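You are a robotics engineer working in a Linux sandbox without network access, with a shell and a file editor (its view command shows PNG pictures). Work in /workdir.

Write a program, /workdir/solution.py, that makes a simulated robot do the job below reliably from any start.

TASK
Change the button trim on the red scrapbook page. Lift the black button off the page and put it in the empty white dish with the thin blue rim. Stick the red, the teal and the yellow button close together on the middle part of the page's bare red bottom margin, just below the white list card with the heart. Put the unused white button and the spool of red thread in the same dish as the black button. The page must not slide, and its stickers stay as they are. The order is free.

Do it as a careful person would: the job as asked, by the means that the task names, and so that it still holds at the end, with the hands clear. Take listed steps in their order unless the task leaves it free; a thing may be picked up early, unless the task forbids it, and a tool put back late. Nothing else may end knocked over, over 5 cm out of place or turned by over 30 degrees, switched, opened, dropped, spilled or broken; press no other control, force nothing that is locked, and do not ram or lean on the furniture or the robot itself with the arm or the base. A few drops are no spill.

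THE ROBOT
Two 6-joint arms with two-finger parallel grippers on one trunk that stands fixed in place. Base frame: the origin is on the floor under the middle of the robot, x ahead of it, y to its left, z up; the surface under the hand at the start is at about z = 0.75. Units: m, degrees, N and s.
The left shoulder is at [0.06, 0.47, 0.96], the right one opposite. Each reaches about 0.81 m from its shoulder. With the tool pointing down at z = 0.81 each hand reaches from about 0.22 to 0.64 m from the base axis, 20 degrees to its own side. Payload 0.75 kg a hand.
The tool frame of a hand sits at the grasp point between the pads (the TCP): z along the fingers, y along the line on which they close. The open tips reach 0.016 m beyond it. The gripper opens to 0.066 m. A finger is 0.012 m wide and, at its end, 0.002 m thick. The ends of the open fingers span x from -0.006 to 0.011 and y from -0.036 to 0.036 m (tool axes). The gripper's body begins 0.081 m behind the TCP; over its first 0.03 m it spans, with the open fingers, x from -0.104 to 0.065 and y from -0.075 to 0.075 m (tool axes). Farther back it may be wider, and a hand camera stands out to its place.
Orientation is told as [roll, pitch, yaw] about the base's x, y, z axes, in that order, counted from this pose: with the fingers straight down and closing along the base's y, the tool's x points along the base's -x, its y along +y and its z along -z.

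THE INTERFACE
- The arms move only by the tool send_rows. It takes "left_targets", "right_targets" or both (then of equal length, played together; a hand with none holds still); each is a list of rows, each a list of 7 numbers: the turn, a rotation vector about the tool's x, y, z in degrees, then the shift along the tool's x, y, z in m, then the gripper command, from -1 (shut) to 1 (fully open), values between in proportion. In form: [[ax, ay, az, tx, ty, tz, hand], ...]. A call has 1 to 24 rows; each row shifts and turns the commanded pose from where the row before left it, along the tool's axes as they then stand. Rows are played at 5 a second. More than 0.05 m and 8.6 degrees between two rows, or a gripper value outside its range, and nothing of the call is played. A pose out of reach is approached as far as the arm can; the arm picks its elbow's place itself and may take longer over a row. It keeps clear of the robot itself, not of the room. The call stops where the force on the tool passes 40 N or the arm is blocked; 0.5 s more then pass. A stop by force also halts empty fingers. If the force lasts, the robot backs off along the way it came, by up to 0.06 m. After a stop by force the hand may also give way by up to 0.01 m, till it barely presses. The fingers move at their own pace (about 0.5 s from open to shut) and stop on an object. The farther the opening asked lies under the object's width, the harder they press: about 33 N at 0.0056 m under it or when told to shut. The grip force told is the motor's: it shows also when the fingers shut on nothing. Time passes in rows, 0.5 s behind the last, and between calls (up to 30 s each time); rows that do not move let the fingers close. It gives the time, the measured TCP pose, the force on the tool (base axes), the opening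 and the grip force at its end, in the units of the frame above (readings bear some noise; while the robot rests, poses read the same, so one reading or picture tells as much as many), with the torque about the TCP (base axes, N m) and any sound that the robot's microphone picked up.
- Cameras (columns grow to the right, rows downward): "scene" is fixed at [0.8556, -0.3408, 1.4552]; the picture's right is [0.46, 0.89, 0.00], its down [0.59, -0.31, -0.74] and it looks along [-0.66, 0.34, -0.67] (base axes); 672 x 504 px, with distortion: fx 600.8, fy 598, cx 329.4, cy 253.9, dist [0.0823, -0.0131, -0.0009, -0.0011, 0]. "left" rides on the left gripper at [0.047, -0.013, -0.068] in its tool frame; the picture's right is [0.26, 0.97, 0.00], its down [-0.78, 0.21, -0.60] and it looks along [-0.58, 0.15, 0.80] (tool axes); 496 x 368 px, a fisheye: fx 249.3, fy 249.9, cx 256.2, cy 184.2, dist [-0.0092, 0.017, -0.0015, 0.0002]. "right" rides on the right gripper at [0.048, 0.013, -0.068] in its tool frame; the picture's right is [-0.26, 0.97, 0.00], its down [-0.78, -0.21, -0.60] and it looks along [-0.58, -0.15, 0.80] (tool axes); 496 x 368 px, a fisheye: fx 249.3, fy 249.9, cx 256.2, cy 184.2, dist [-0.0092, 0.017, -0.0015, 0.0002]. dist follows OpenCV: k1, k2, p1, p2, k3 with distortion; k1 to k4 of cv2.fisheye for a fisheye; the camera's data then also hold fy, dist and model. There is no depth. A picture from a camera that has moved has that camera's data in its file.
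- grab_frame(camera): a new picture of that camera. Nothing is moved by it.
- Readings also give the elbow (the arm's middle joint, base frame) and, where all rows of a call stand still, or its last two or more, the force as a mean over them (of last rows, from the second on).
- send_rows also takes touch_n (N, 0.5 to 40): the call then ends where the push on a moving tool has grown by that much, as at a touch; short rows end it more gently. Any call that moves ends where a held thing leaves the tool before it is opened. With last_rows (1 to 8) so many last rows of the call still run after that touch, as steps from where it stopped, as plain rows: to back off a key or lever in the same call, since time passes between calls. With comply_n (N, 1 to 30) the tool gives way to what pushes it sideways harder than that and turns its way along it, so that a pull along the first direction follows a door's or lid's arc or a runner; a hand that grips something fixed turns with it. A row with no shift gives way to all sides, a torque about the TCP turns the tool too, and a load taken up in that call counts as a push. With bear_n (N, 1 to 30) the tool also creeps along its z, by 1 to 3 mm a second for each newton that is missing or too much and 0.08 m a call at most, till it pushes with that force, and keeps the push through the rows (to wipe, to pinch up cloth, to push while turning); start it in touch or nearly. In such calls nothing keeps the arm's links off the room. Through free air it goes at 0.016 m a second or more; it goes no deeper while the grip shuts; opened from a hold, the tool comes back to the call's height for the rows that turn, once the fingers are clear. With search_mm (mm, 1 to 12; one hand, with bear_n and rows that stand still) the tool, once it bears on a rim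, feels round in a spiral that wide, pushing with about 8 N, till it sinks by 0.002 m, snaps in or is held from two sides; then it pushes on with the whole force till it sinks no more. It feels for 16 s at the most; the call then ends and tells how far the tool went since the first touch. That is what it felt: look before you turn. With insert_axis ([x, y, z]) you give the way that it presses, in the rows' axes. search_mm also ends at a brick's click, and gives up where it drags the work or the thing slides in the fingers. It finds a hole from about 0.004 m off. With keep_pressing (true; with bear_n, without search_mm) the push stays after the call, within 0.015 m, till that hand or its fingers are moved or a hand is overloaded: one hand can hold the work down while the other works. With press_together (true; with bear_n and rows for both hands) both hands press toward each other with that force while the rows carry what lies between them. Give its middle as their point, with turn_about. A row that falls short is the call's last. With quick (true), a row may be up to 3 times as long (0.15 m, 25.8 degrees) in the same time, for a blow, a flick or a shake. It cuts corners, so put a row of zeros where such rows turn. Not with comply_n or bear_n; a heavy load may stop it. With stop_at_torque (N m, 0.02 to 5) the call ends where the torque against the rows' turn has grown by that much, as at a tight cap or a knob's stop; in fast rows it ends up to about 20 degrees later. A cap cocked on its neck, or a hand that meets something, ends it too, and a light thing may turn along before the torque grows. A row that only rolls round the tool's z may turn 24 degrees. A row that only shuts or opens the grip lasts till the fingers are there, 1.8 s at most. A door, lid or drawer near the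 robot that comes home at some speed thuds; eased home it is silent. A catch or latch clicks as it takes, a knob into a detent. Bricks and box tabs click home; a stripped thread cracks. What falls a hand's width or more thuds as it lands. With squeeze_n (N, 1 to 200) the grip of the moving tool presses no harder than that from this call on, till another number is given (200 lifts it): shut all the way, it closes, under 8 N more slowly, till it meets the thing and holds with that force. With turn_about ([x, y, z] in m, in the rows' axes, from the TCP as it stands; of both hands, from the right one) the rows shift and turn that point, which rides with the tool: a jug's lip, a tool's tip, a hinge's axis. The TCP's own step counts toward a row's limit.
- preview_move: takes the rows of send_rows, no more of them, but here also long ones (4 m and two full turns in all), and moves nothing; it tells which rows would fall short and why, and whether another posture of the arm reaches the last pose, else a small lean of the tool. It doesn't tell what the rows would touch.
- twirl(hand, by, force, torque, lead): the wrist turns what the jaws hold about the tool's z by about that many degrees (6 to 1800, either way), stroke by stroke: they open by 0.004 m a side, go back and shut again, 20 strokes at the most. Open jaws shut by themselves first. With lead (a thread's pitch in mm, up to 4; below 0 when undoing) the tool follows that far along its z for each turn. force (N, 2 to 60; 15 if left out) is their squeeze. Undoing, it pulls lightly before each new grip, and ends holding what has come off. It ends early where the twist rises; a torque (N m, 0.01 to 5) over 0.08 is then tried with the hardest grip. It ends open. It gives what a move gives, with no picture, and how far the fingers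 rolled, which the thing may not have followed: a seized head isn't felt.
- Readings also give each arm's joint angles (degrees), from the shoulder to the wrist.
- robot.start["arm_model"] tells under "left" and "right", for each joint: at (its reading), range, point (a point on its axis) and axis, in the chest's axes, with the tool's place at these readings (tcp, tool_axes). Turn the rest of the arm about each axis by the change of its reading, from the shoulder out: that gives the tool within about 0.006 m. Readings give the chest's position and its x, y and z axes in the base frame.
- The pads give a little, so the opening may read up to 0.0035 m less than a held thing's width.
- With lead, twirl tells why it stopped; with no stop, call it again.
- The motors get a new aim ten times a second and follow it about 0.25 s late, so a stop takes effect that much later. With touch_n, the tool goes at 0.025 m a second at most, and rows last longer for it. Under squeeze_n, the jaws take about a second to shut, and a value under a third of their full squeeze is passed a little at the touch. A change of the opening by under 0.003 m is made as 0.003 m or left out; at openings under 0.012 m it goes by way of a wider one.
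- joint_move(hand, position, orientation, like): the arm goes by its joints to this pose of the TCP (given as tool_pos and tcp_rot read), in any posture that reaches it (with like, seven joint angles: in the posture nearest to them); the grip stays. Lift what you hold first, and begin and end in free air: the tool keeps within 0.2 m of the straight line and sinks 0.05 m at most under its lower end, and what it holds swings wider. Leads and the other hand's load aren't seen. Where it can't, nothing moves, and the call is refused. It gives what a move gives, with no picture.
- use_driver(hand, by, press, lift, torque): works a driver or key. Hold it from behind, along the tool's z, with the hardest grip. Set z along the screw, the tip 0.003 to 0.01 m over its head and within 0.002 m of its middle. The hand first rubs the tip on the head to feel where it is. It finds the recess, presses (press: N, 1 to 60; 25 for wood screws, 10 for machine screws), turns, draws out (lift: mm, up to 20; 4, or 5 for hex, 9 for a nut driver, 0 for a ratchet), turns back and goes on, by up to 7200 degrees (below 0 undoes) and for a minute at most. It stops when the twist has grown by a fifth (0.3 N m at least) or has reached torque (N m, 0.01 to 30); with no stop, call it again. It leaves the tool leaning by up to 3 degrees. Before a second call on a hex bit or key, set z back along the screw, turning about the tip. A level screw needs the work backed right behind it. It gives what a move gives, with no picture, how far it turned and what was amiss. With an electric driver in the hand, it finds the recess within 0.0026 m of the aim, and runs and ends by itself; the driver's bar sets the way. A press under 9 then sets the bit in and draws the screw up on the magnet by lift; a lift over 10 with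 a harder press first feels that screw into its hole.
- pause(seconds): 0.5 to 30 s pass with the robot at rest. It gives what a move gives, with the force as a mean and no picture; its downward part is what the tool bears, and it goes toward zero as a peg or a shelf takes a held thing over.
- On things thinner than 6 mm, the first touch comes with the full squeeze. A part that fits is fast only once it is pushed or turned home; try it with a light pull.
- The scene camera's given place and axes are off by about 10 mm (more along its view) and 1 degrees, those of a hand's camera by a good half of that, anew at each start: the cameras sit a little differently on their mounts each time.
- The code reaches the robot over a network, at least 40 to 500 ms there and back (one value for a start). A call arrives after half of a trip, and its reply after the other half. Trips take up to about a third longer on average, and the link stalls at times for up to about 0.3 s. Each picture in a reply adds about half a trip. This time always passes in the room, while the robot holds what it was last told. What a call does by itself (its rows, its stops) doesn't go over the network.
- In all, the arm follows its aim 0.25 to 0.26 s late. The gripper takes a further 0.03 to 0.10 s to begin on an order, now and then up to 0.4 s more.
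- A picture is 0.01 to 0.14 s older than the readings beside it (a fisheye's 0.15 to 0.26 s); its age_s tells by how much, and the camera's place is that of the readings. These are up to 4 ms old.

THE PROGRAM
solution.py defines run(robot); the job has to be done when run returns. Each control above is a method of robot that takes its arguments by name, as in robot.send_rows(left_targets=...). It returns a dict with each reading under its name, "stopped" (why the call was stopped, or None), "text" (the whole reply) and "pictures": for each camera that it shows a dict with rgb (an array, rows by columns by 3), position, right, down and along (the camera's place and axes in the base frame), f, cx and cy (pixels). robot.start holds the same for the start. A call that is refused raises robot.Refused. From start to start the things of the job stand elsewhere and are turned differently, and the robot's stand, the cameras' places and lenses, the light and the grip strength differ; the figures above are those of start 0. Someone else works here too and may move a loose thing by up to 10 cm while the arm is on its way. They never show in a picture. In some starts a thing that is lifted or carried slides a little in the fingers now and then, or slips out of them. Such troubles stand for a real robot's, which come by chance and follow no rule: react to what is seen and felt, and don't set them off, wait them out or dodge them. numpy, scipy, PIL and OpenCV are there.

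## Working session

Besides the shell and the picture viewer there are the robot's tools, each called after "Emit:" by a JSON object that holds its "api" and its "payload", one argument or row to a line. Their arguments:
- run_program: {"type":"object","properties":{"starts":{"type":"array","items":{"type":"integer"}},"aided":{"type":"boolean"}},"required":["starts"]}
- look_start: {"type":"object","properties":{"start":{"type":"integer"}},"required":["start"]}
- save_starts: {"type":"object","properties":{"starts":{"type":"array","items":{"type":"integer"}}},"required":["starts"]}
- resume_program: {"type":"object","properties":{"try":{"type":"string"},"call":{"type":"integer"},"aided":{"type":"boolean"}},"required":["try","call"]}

Start 0 reads:
time: 0.0
left_tool_pos: [0.3164, 0.1594, 1.055]
left_tcp_rot: [0.5, 0.4, -0.1]
left_ft_force: [0.6, -0.1, 0.0]
left_moment: [0.08, 0.04, -0.01]
left_finger_gap: 0.0661
left_grip_force: 0.0
left_joint angles: [50.4, 8.9, 0.0, 79.7, 0.0, 92.1, 50.3]
left_elbow: [0.1271, 0.3889, 1.2471]
right_tool_pos: [0.2683, -0.1103, 1.0709]
right_tcp_rot: [-0.6, 0.4, 0.0]
right_ft_force: [0.2, 1.0, 0.3]
right_moment: [-0.06, 0.02, 0.03]
right_finger_gap: 0.0661
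right_grip_force: 0.0
right_joint angles: [59.9, 11.8, 0.0, 72.7, 0.0, 96.3, 59.9]
right_elbow: [0.12, -0.3669, 1.2421]
chest position: [-0.0001, -0.0001, 0.9599]
chest axes: [[1.0, -0.0002, 0.0], [0.0002, 1.0, 0.0], [0.0, 0.0, 1.0]]
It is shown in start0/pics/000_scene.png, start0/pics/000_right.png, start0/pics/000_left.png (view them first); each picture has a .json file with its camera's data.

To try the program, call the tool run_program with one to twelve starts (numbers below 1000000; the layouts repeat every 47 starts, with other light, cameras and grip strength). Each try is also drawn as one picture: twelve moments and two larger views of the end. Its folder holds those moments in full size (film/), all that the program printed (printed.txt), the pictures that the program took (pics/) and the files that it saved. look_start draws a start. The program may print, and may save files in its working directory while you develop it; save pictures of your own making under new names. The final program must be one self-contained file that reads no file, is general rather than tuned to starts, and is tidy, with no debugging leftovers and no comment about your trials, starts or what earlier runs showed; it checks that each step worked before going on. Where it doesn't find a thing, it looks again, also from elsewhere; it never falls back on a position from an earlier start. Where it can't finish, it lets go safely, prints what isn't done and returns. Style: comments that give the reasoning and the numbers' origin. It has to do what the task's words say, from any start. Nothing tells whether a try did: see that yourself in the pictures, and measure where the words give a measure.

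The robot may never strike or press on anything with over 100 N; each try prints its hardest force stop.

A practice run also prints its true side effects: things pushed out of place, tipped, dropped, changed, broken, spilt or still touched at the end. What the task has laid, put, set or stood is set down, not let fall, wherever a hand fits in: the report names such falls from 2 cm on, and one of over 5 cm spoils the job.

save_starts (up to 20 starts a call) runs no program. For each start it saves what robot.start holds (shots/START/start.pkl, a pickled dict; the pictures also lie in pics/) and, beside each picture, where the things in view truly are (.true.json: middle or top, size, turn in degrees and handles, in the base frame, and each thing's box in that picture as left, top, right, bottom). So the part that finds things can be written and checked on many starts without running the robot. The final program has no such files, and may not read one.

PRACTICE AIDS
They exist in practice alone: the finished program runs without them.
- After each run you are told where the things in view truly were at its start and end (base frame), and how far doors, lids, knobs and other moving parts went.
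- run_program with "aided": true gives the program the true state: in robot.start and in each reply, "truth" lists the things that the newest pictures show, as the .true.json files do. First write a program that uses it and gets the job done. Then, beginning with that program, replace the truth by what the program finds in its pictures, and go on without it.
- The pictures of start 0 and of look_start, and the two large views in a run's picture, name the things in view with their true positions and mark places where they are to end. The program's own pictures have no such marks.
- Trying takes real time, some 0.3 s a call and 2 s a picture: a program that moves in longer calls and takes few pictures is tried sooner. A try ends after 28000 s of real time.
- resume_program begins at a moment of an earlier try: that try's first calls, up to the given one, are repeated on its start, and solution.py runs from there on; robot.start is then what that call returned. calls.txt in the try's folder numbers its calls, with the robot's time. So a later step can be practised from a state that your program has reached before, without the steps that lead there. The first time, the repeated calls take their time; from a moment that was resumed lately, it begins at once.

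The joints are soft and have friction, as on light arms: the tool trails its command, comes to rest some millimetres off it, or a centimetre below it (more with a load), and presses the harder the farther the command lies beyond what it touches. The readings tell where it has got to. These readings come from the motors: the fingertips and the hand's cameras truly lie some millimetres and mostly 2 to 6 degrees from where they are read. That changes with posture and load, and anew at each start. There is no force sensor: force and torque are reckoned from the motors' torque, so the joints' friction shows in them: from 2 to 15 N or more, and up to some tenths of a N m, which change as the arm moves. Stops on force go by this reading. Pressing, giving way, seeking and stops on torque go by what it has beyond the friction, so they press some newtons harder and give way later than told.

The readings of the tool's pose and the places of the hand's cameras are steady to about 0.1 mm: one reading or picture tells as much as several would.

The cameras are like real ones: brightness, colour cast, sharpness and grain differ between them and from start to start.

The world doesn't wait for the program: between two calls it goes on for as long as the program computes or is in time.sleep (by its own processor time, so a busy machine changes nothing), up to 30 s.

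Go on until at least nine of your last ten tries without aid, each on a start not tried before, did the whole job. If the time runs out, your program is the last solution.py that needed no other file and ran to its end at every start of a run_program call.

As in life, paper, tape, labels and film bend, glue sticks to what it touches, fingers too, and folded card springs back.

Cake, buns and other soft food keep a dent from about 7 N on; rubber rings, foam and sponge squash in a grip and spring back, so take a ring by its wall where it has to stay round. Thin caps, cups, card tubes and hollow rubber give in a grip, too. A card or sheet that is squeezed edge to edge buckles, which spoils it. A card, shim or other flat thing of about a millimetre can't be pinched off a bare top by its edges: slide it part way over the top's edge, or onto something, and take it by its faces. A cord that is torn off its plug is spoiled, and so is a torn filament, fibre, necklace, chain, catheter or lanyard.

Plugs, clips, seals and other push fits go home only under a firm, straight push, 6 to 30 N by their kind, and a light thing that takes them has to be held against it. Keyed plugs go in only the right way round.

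```bash
cd /workdir; ls -laR . | head -50; cat start0/pics/*.json; nproc; python3 -c "import cv2, scipy, numpy; print(cv2.__version__, scipy.__version__, numpy.__version__)"
```

```text
.:
total 16
drwxr-xr-x  4 agent agent 4096 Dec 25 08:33 .
drwxr-xr-x 22 root  root  4096 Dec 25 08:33 ..
drwxr-xr-x  2 agent agent 4096 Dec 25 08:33 pics
drwxr-xr-x  3 agent agent 4096 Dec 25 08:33 start0

./pics:
total 8
drwxr-xr-x 2 agent agent 4096 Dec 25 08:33 .
drwxr-xr-x 4 agent agent 4096 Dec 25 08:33 ..

./start0:
total 12
drwxr-xr-x 3 agent agent 4096 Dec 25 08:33 .
drwxr-xr-x 4 agent agent 4096 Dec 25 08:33 ..
drwxr-xr-x 2 agent agent 4096 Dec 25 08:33 pics

./start0/pics:
total 904
drwxr-xr-x 2 agent agent   4096 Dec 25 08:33 .
drwxr-xr-x 3 agent agent   4096 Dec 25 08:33 ..
-rw-r--r-- 1 agent agent    274 Jan  1  1970 000_left.json
-rw-r--r-- 1 agent agent 239102 Jan  1  1970 000_left.png
-rw-r--r-- 1 agent agent    277 Jan  1  1970 000_right.json
-rw-r--r-- 1 agent agent 253078 Jan  1  1970 000_right.png
-rw-r--r-- 1 agent agent    275 Jan  1  1970 000_scene.json
-rw-r--r-- 1 agent agent 409184 Jan  1  1970 000_scene.png
{"position": [0.2692, 0.1463, 1.1228], "right": [-0.2541, 0.9671, 0.0113], "down": [0.7809, 0.1982, 0.5924], "along": [0.5707, 0.1594, -0.8056], "f": 249.3, "cx": 256.2, "cy": 184.2, "fy": 249.9, "dist": [-0.0092, 0.017, -0.0015, 0.0002], "model": "fisheye", "age_s": 0.192}{"position": [0.2209, -0.0968, 1.1387], "right": [0.2564, 0.9664, -0.0115], "down": [0.7793, -0.1997, 0.5939], "along": [0.5718, -0.1613, -0.8045], "f": 249.3, "cx": 256.2, "cy": 184.2, "fy": 249.9, "dist": [-0.0092, 0.017, -0.0015, 0.0002], "model": "fisheye", "age_s": 0.175}{"position": [0.8556, -0.3408, 1.4552], "right": [0.4588, 0.8885, 0.0], "down": [0.5927, -0.3061, -0.745], "along":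 [-0.662, 0.3418, -0.667], "f": 600.8, "cx": 329.4, "cy": 253.9, "fy": 598.0, "dist": [0.0823, -0.0131, -0.0009, -0.0011, 0], "model": "radial", "age_s": 0.096}2
4.12.0 1.16.1 2.3.5
```

View /workdir/start0/pics/000_scene.png

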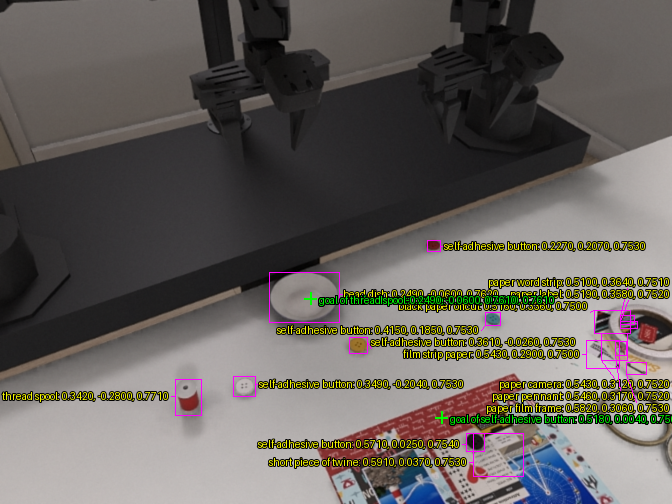

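View /workdir/start0/pics/000_right.png

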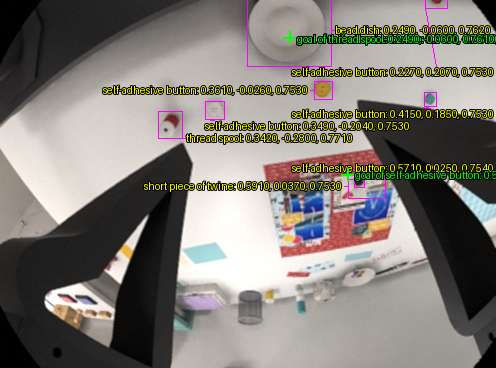

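View /workdir/start0/pics/000_left.png

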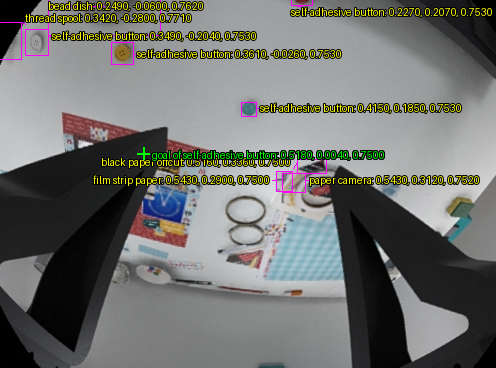

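Emit:
{"api": "save_starts", "payload": {
  "starts": [0,1,2,3,4,5,6,7,8,9,10,11,12,13,14,15,16,17,18,19]
}}

```text
shots/0: start.pkl, pics/000_scene.true.json, pics/000_right.true.json, pics/000_left.true.json
shots/1: start.pkl, pics/000_scene.true.json, pics/000_right.true.json, pics/000_left.true.json
shots/2: start.pkl, pics/000_scene.true.json, pics/000_right.true.json, pics/000_left.true.json
shots/3: start.pkl, pics/000_scene.true.json, pics/000_right.true.json, pics/000_left.true.json
shots/4: start.pkl, pics/000_scene.true.json, pics/000_right.true.json, pics/000_left.true.json
shots/5: start.pkl, pics/000_scene.true.json, pics/000_right.true.json, pics/000_left.true.json
shots/6: start.pkl, pics/000_scene.true.json, pics/000_right.true.json, pics/000_left.true.json
shots/7: start.pkl, pics/000_scene.true.json, pics/000_right.true.json, pics/000_left.true.json
shots/8: start.pkl, pics/000_scene.true.json, pics/000_right.true.json, pics/000_left.true.json
shots/9: start.pkl, pics/000_scene.true.json, pics/000_right.true.json, pics/000_left.true.json
shots/10: start.pkl, pics/000_scene.true.json, pics/000_right.true.json, pics/000_left.true.json
shots/11: start.pkl, pics/000_scene.true.json, pics/000_right.true.json, pics/000_left.true.json
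shots/12: start.pkl, pics/000_scene.true.json, pics/000_right.true.json, pics/000_left.true.json
shots/13: start.pkl, pics/000_scene.true.json, pics/000_right.true.json, pics/000_left.true.json
shots/14: start.pkl, pics/000_scene.true.json, pics/000_right.true.json, pics/000_left.true.json
shots/15: start.pkl, pics/000_scene.true.json, pics/000_right.true.json, pics/000_left.true.json
shots/16: start.pkl, pics/000_scene.true.json, pics/000_right.true.json, pics/000_left.true.json
shots/17: start.pkl, pics/000_scene.true.json, pics/000_right.true.json, pics/000_left.true.json
shots/18: start.pkl, pics/000_scene.true.json, pics/000_right.true.json, pics/000_left.true.json
shots/19: start.pkl, pics/000_scene.true.json, pics/000_right.true.json, pics/000_left.true.json
```

Emit:
{"api": "save_starts", "payload": {
  "starts": [20,21,22,23,24,25,26,27,28,29]
}}

```text
shots/20: start.pkl, pics/000_scene.true.json, pics/000_right.true.json, pics/000_left.true.json
shots/21: start.pkl, pics/000_scene.true.json, pics/000_right.true.json, pics/000_left.true.json
shots/22: start.pkl, pics/000_scene.true.json, pics/000_right.true.json, pics/000_left.true.json
shots/23: start.pkl, pics/000_scene.true.json, pics/000_right.true.json, pics/000_left.true.json
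shots/24: start.pkl, pics/000_scene.true.json, pics/000_right.true.json, pics/000_left.true.json
shots/25: start.pkl, pics/000_scene.true.json, pics/000_right.true.json, pics/000_left.true.json
shots/26: start.pkl, pics/000_scene.true.json, pics/000_right.true.json, pics/000_left.true.json
shots/27: start.pkl, pics/000_scene.true.json, pics/000_right.true.json, pics/000_left.true.json
shots/28: start.pkl, pics/000_scene.true.json, pics/000_right.true.json, pics/000_left.true.json
shots/29: start.pkl, pics/000_scene.true.json, pics/000_right.true.json, pics/000_left.true.json
```

```bash
cd /workdir; ls -R shots/0; cat shots/0/pics/000_scene.true.json; echo; cat shots/0/pics/000_right.true.json; python3 -c "
import pickle
d=pickle.load(open('shots/0/start.pkl','rb'))
for k,v in d.items():
    if k=='pictures':
        for c,p in v.items(): print(c,{a:(b if a!='rgb' else b.shape) for a,b in p.items()})
    else: print(k,':',v)
"
```

```text
shots/0:
pics
start.pkl

shots/0/pics:
000_left.json
000_left.png
000_left.true.json
000_right.json
000_right.png
000_right.true.json
000_scene.json
000_scene.png
000_scene.true.json
{"time_s": 0.0, "things": [{"name": "self-adhesive button", "centre": [0.571, 0.025, 0.754], "size": [0.023, 0.023, 0.005], "yaw": -70.0, "tilt": 0, "foot_top_z": [0.752, 0.757], "box": [466, 433, 484, 451]}, {"name": "bead dish", "centre": [0.249, -0.06, 0.762], "size": [0.11, 0.11, 0.024], "yaw": 92.0, "tilt": 0, "foot_top_z": [0.75, 0.774], "box": [269, 272, 339, 322]}, {"name": "self-adhesive button", "centre": [0.227, 0.207, 0.753], "size": [0.025, 0.025, 0.006], "yaw": -95.0, "tilt": 0, "foot_top_z": [0.75, 0.755], "box": [427, 240, 440, 251]}, {"name": "page bottom margin", "top": [0.518, 0.004, 0.75], "size": [0.11, 0.044], "yaw": -95.0}, {"name":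 "self-adhesive button", "centre": [0.415, 0.185, 0.753], "size": [0.023, 0.023, 0.006], "yaw": 90.0, "tilt": 0, "foot_top_z": [0.75, 0.755], "box": [485, 312, 500, 325]}, {"name": "self-adhesive button", "centre": [0.361, -0.026, 0.753], "size": [0.028, 0.028, 0.006], "yaw": -58.0, "tilt": 0, "foot_top_z": [0.75, 0.755], "box": [349, 337, 367, 353]}, {"name": "self-adhesive button", "centre": [0.349, -0.204, 0.753], "size": [0.03, 0.03, 0.006], "yaw": -113.0, "tilt": 0, "foot_top_z": [0.75, 0.755], "box": [233, 376, 255, 396]}, {"name": "thread spool", "centre": [0.342, -0.28, 0.771], "size": [0.028, 0.028, 0.043], "yaw": 44.0, "tilt": 0, "foot_top_z": [0.75, 0.793], "box": [175, 379, 201, 415]}, {"name": "film strip paper", "centre": [0.543, 0.29, 0.75], "corners": [[0.57, 0.281, 0.75], [0.56, 0.313, 0.75], [0.516, 0.298, 0.75], [0.527, 0.266, 0.75]], "top_z": 0.75, "own_corners": [[0.516, 0.298, 0.75], [0.527, 0.266, 0.75], [0.57, 0.281, 0.75], [0.56, 0.313, 0.75]], "lies_open": 1.0, "box": [586, 340, 619, 368]}, {"name": "black paper offcut", "centre": [0.516, 0.336, 0.75], "corners": [[0.554, 0.325, 0.75], [0.526, 0.377, 0.75], [0.475, 0.342, 0.75], [0.508, 0.301, 0.75]], "top_z": 0.75, "own_corners": [[0.475, 0.342, 0.75], [0.508, 0.301, 0.75], [0.554, 0.325, 0.75], [0.526, 0.377, 0.75]], "lies_open": 1.0, "box": [594, 310, 630, 333]}, {"name": "paper camera", "centre": [0.543, 0.312, 0.752], "corners": [[0.572, 0.315, 0.753], [0.525, 0.334, 0.752], [0.514, 0.308, 0.752], [0.561, 0.289, 0.752]], "top_z": 0.753, "own_corners": [[0.525, 0.334, 0.752], [0.514, 0.308, 0.752], [0.561, 0.289, 0.752], [0.572, 0.315, 0.753]], "lies_open": 1.0, "box": [601, 333, 627, 360]}, {"name": "paper pennant", "centre": [0.546, 0.317, 0.752], "corners": [[0.564, 0.305, 0.753], [0.554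, 0.331, 0.752], [0.533, 0.317, 0.752], [0.533, 0.315, 0.752]], "top_z": 0.753, "own_corners": [[0.533, 0.317, 0.752], [0.533, 0.315, 0.752], [0.564, 0.305, 0.753], [0.554, 0.331, 0.752]], "lies_open": 1.0, "box": [615, 341, 626, 355]}, {"name": "paper word strip", "centre": [0.51, 0.364, 0.751], "corners": [[0.512, 0.349, 0.751], [0.513, 0.378, 0.751], [0.508, 0.378, 0.751], [0.507, 0.35, 0.751]], "top_z": 0.751, "own_corners": [[0.508, 0.378, 0.751], [0.507, 0.35, 0.751], [0.512, 0.349, 0.751], [0.513, 0.378, 0.751]], "lies_open": 1.0, "box": [620, 315, 634, 324]}, {"name": "paper label", "centre": [0.519, 0.358, 0.752], "corners": [[0.524, 0.371, 0.752], [0.519, 0.372, 0.752], [0.514, 0.345, 0.752], [0.519, 0.343, 0.752]], "top_z": 0.752, "own_corners": [[0.519, 0.372, 0.752], [0.514, 0.345, 0.752], [0.519, 0.343, 0.752], [0.524, 0.371, 0.752]], "lies_open": 1.0, "box": [620, 321, 637, 328]}, {"name": "short piece of twine", "centre": [0.591, 0.037, 0.753], "corners": [[0.609, 0.002, 0.753], [0.591, 0.086, 0.753], [0.584, 0.077, 0.753], [0.601, 0.001, 0.753]], "top_z": 0.753, "box": [473, 433, 523, 476]}, {"name": "paper film frame", "centre": [0.582, 0.306, 0.753], "corners": [[0.596, 0.301, 0.753], [0.592, 0.319, 0.753], [0.567, 0.311, 0.752], [0.571, 0.294, 0.752]], "top_z": 0.753, "own_corners": [[0.567, 0.311, 0.752], [0.571, 0.294, 0.752], [0.596, 0.301, 0.753], [0.592, 0.319, 0.753]], "lies_open": 1.0, "box": [626, 362, 646, 374]}]}
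{"time_s": 0.0, "things": [{"name": "self-adhesive button", "centre": [0.571, 0.025, 0.754], "size": [0.023, 0.023, 0.005], "yaw": -70.0, "tilt": 0, "foot_top_z": [0.752, 0.757], "box": [354, 177, 364, 187]}, {"name": "bead dish", "centre": [0.249, -0.06, 0.762], "size": [0.11, 0.11, 0.024], "yaw": 92.0, "tilt": 0, "foot_top_z": [0.75, 0.774], "box": [247, -11, 331, 66]}, {"name": "self-adhesive button", "centre": [0.227, 0.207, 0.753], "size": [0.025, 0.025, 0.006], "yaw": -95.0, "tilt": 0, "foot_top_z": [0.75, 0.755], "box": [425, -14, 447, 8]}, {"name": "page bottom margin", "top": [0.518, 0.004, 0.75], "size": [0.11, 0.044], "yaw": -95.0}, {"name": "self-adhesive button", "centre": [0.415, 0.185, 0.753], "size": [0.023, 0.023, 0.006], "yaw": 90.0, "tilt": 0, "foot_top_z": [0.75, 0.755], "box": [424, 92, 436, 106]}, {"name": "self-adhesive button", "centre": [0.361, -0.026, 0.753], "size": [0.028, 0.028, 0.006], "yaw": -58.0, "tilt": 0, "foot_top_z": [0.75, 0.755], "box": [314, 81, 332, 99]}, {"name": "self-adhesive button", "centre": [0.349, -0.204, 0.753], "size": [0.03, 0.03, 0.006], "yaw": -113.0, "tilt": 0, "foot_top_z": [0.75, 0.755], "box": [205, 101, 224, 119]}, {"name": "thread spool", "centre": [0.342, -0.28, 0.771], "size": [0.028, 0.028, 0.043], "yaw": 44.0, "tilt": 0, "foot_top_z": [0.75, 0.793], "box": [158, 111, 182, 138]}, {"name": "film strip paper", "centre": [0.543, 0.29, 0.75], "corners": [[0.57, 0.281, 0.75], [0.56, 0.313, 0.75], [0.516, 0.298, 0.75], [0.527, 0.266, 0.75]], "top_z": 0.75, "own_corners": [[0.516, 0.298, 0.75], [0.527, 0.266, 0.75], [0.57, 0.281, 0.75], [0.56, 0.313, 0.75]], "lies_open": 1.0}, {"name": "black paper offcut", "centre": [0.516, 0.336, 0.75], "corners": [[0.554, 0.325, 0.75], [0.526, 0.377, 0.75], [0.475, 0.342, 0.75],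 [0.508, 0.301, 0.75]], "top_z": 0.75, "own_corners": [[0.475, 0.342, 0.75], [0.508, 0.301, 0.75], [0.554, 0.325, 0.75], [0.526, 0.377, 0.75]], "lies_open": 1.0}, {"name": "paper camera", "centre": [0.543, 0.312, 0.752], "corners": [[0.572, 0.315, 0.753], [0.525, 0.334, 0.752], [0.514, 0.308, 0.752], [0.561, 0.289, 0.752]], "top_z": 0.753, "own_corners": [[0.525, 0.334, 0.752], [0.514, 0.308, 0.752], [0.561, 0.289, 0.752], [0.572, 0.315, 0.753]], "lies_open": 1.0}, {"name": "paper pennant", "centre": [0.546, 0.317, 0.752], "corners": [[0.564, 0.305, 0.753], [0.554, 0.331, 0.752], [0.533, 0.317, 0.752], [0.533, 0.315, 0.752]], "top_z": 0.753, "own_corners": [[0.533, 0.317, 0.752], [0.533, 0.315, 0.752], [0.564, 0.305, 0.753], [0.554, 0.331, 0.752]], "lies_open": 1.0}, {"name": "paper word strip", "centre": [0.51, 0.364, 0.751], "corners": [[0.512, 0.349, 0.751], [0.513, 0.378, 0.751], [0.508, 0.378, 0.751], [0.507, 0.35, 0.751]], "top_z": 0.751, "own_corners": [[0.508, 0.378, 0.751], [0.507, 0.35, 0.751], [0.512, 0.349, 0.751], [0.513, 0.378, 0.751]], "lies_open": 1.0}, {"name": "paper label", "centre": [0.519, 0.358, 0.752], "corners": [[0.524, 0.371, 0.752], [0.519, 0.372, 0.752], [0.514, 0.345, 0.752], [0.519, 0.343, 0.752]], "top_z": 0.752, "own_corners": [[0.519, 0.372, 0.752], [0.514, 0.345, 0.752], [0.519, 0.343, 0.752], [0.524, 0.371, 0.752]], "lies_open": 1.0}, {"name": "short piece of twine", "centre": [0.591, 0.037, 0.753], "corners": [[0.609, 0.002, 0.753], [0.591, 0.086, 0.753], [0.584, 0.077, 0.753], [0.601, 0.001, 0.753]], "top_z": 0.753, "box": [348, 179, 385, 198]}, {"name": "paper film frame", "centre": [0.582, 0.306, 0.753], "corners": [[0.596, 0.301, 0.753], [0.592, 0.319, 0.753], [0.567, 0.311, 0.752], [0.571, 0.294, 0.752]], "top_z": 0.753, "own_corners":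 [[0.567, 0.311, 0.752], [0.571, 0.294, 0.752], [0.596, 0.301, 0.753], [0.592, 0.319, 0.753]], "lies_open": 1.0}]}stopped : None
text : time: 0.0
left_tool_pos: [0.3164, 0.1594, 1.055]
left_tcp_rot: [0.5, 0.4, -0.1]
left_ft_force: [0.6, -0.1, 0.0]
left_moment: [0.08, 0.04, -0.01]
left_finger_gap: 0.0661
left_grip_force: 0.0
left_joint angles: [50.4, 8.9, 0.0, 79.7, 0.0, 92.1, 50.3]
left_elbow: [0.1271, 0.3889, 1.2471]
right_tool_pos: [0.2683, -0.1103, 1.0709]
right_tcp_rot: [-0.6, 0.4, 0.0]
right_ft_force: [0.2, 1.0, 0.3]
right_moment: [-0.06, 0.02, 0.03]
right_finger_gap: 0.0661
right_grip_force: 0.0
right_joint angles: [59.9, 11.8, 0.0, 72.7, 0.0, 96.3, 59.9]
right_elbow: [0.12, -0.3669, 1.2421]
chest position: [-0.0001, -0.0001, 0.9599]
chest axes: [[1.0, -0.0002, 0.0], [0.0002, 1.0, 0.0], [0.0, 0.0, 1.0]]
time : 0.0
left_tool_pos : [0.3164, 0.1594, 1.055]
left_tcp_rot : [0.5, 0.4, -0.1]
left_ft_force : [0.6, -0.1, 0.0]
left_moment : [0.08, 0.04, -0.01]
left_finger_gap : 0.0661
left_grip_force : 0.0
left_joint angles : [50.4, 8.9, 0.0, 79.7, 0.0, 92.1, 50.3]
left_elbow : [0.1271, 0.3889, 1.2471]
right_tool_pos : [0.2683, -0.1103, 1.0709]
right_tcp_rot : [-0.6, 0.4, 0.0]
right_ft_force : [0.2, 1.0, 0.3]
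right_moment : [-0.06, 0.02, 0.03]
right_finger_gap : 0.0661
right_grip_force : 0.0
right_joint angles : [59.9, 11.8, 0.0, 72.7, 0.0, 96.3, 59.9]
right_elbow : [0.12, -0.3669, 1.2421]
chest position : [-0.0001, -0.0001, 0.9599]
chest axes : [[1.0, -0.0002, 0.0], [0.0002, 1.0, 0.0], [0.0, 0.0, 1.0]]
scene {'position': array([ 0.8556, -0.3408,  1.4552]), 'right': array([0.4588, 0.8885, 0.    ]), 'down': array([ 0.5927, -0.3061, -0.745 ]), 'along': array([-0.662 ,  0.3418, -0.667 ]), 'f': 600.8, 'cx': 329.4, 'cy': 253.9, 'fy': 598.0, 'dist': array([ 0.0823, -0.0131, -0.0009, -0.0011,  0.    ]), 'model': 'radial', 'age_s': 0.096, 'rgb': (504, 672, 3)}
right {'position': array([ 0.2209, -0.0968,  1.1387]), 'right': array([ 0.2564,  0.9664, -0.0115]), 'down': array([ 0.7793, -0.1997,  0.5939]), 'along': array([ 0.5718, -0.1613, -0.8045]), 'f': 249.3, 'cx': 256.2, 'cy': 184.2, 'fy': 249.9, 'dist': array([-0.0092,  0.017 , -0.0015,  0.0002]), 'model': 'fisheye', 'age_s': 0.175, 'rgb': (368, 496, 3)}
left {'position': array([0.2692, 0.1463, 1.1228]), 'right': array([-0.2541,  0.9671,  0.0113]), 'down': array([0.7809, 0.1982, 0.5924]), 'along': array([ 0.5707,  0.1594, -0.8056]), 'f': 249.3, 'cx': 256.2, 'cy': 184.2, 'fy': 249.9, 'dist': array([-0.0092,  0.017 , -0.0015,  0.0002]), 'model': 'fisheye', 'age_s': 0.192, 'rgb': (368, 496, 3)}
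arm_model : {'left': {'at': [50.44, 8.87, 0.0, 79.72, 0.03, 92.12, 50.33], 'range': [[-175.0, 175.0], [-104.0, 70.0], [0.0, 0.0], [2.0, 178.0], [-175.0, 175.0], [-105.0, 126.0], [-175.0, 175.0]], 'point': [[0.06, 0.47, -0.0481], [0.06, 0.47, 0.0], [0.06, 0.47, 0.0], [0.1269, 0.389, 0.2872], [0.2543, 0.2348, 0.2921], [0.3179, 0.1578, 0.2946], [0.3171, 0.1587, 0.1899]], 'axis': [[0.0, 0.0, -1.0], [0.771, 0.6369, 0.0], [0.0, 0.0, 0.0], [0.771, 0.6369, 0.0], [-0.6367, 0.7707, -0.0246], [0.771, 0.6369, -0.0006], [0.0083, -0.0092, 0.9999]], 'slides': [False, False, False, False, False, False, False], 'tcp': [0.3163, 0.1596, 0.0949], 'tool_axes': [[-1.0, 0.0011, 0.0075], [0.0012, 1.0, 0.0092], [-0.0075, 0.0092, -0.9999]]}, 'right': {'at': [59.91, 11.79, 0.0, 72.65, 0.04, 96.29, 59.85], 'range': [[-175.0, 175.0], [-104.0, 70.0], [0.0, 0.0], [2.0, 178.0], [-175.0, 175.0], [-105.0, 126.0], [-175.0, 175.0]], 'point': [[0.06, -0.47, -0.048], [0.06, -0.47, 0.0], [0.06, -0.47, 0.0], [0.1199, -0.3665, 0.2815], [0.2197, -0.1943, 0.3009], [0.2696, -0.1082, 0.3106], [0.2689, -0.1093, 0.2058]], 'axis': [[0.0, 0.0, 1.0], [-0.8653, 0.5013, 0.0], [0.0, 0.0, 0.0], [-0.8653, 0.5013, 0.0], [0.4989, 0.8612, 0.0969], [-0.8653, 0.5012, 0.0007], [-0.007, -0.0106, -0.9999]], 'slides': [False, False, False, False, False, False, False], 'tcp': [0.2683, -0.1103, 0.1108], 'tool_axes': [[-1.0, -0.0003, 0.0062], [-0.0004, 0.9999, -0.0106], [-0.0062, -0.0106, -0.9999]]}}
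```

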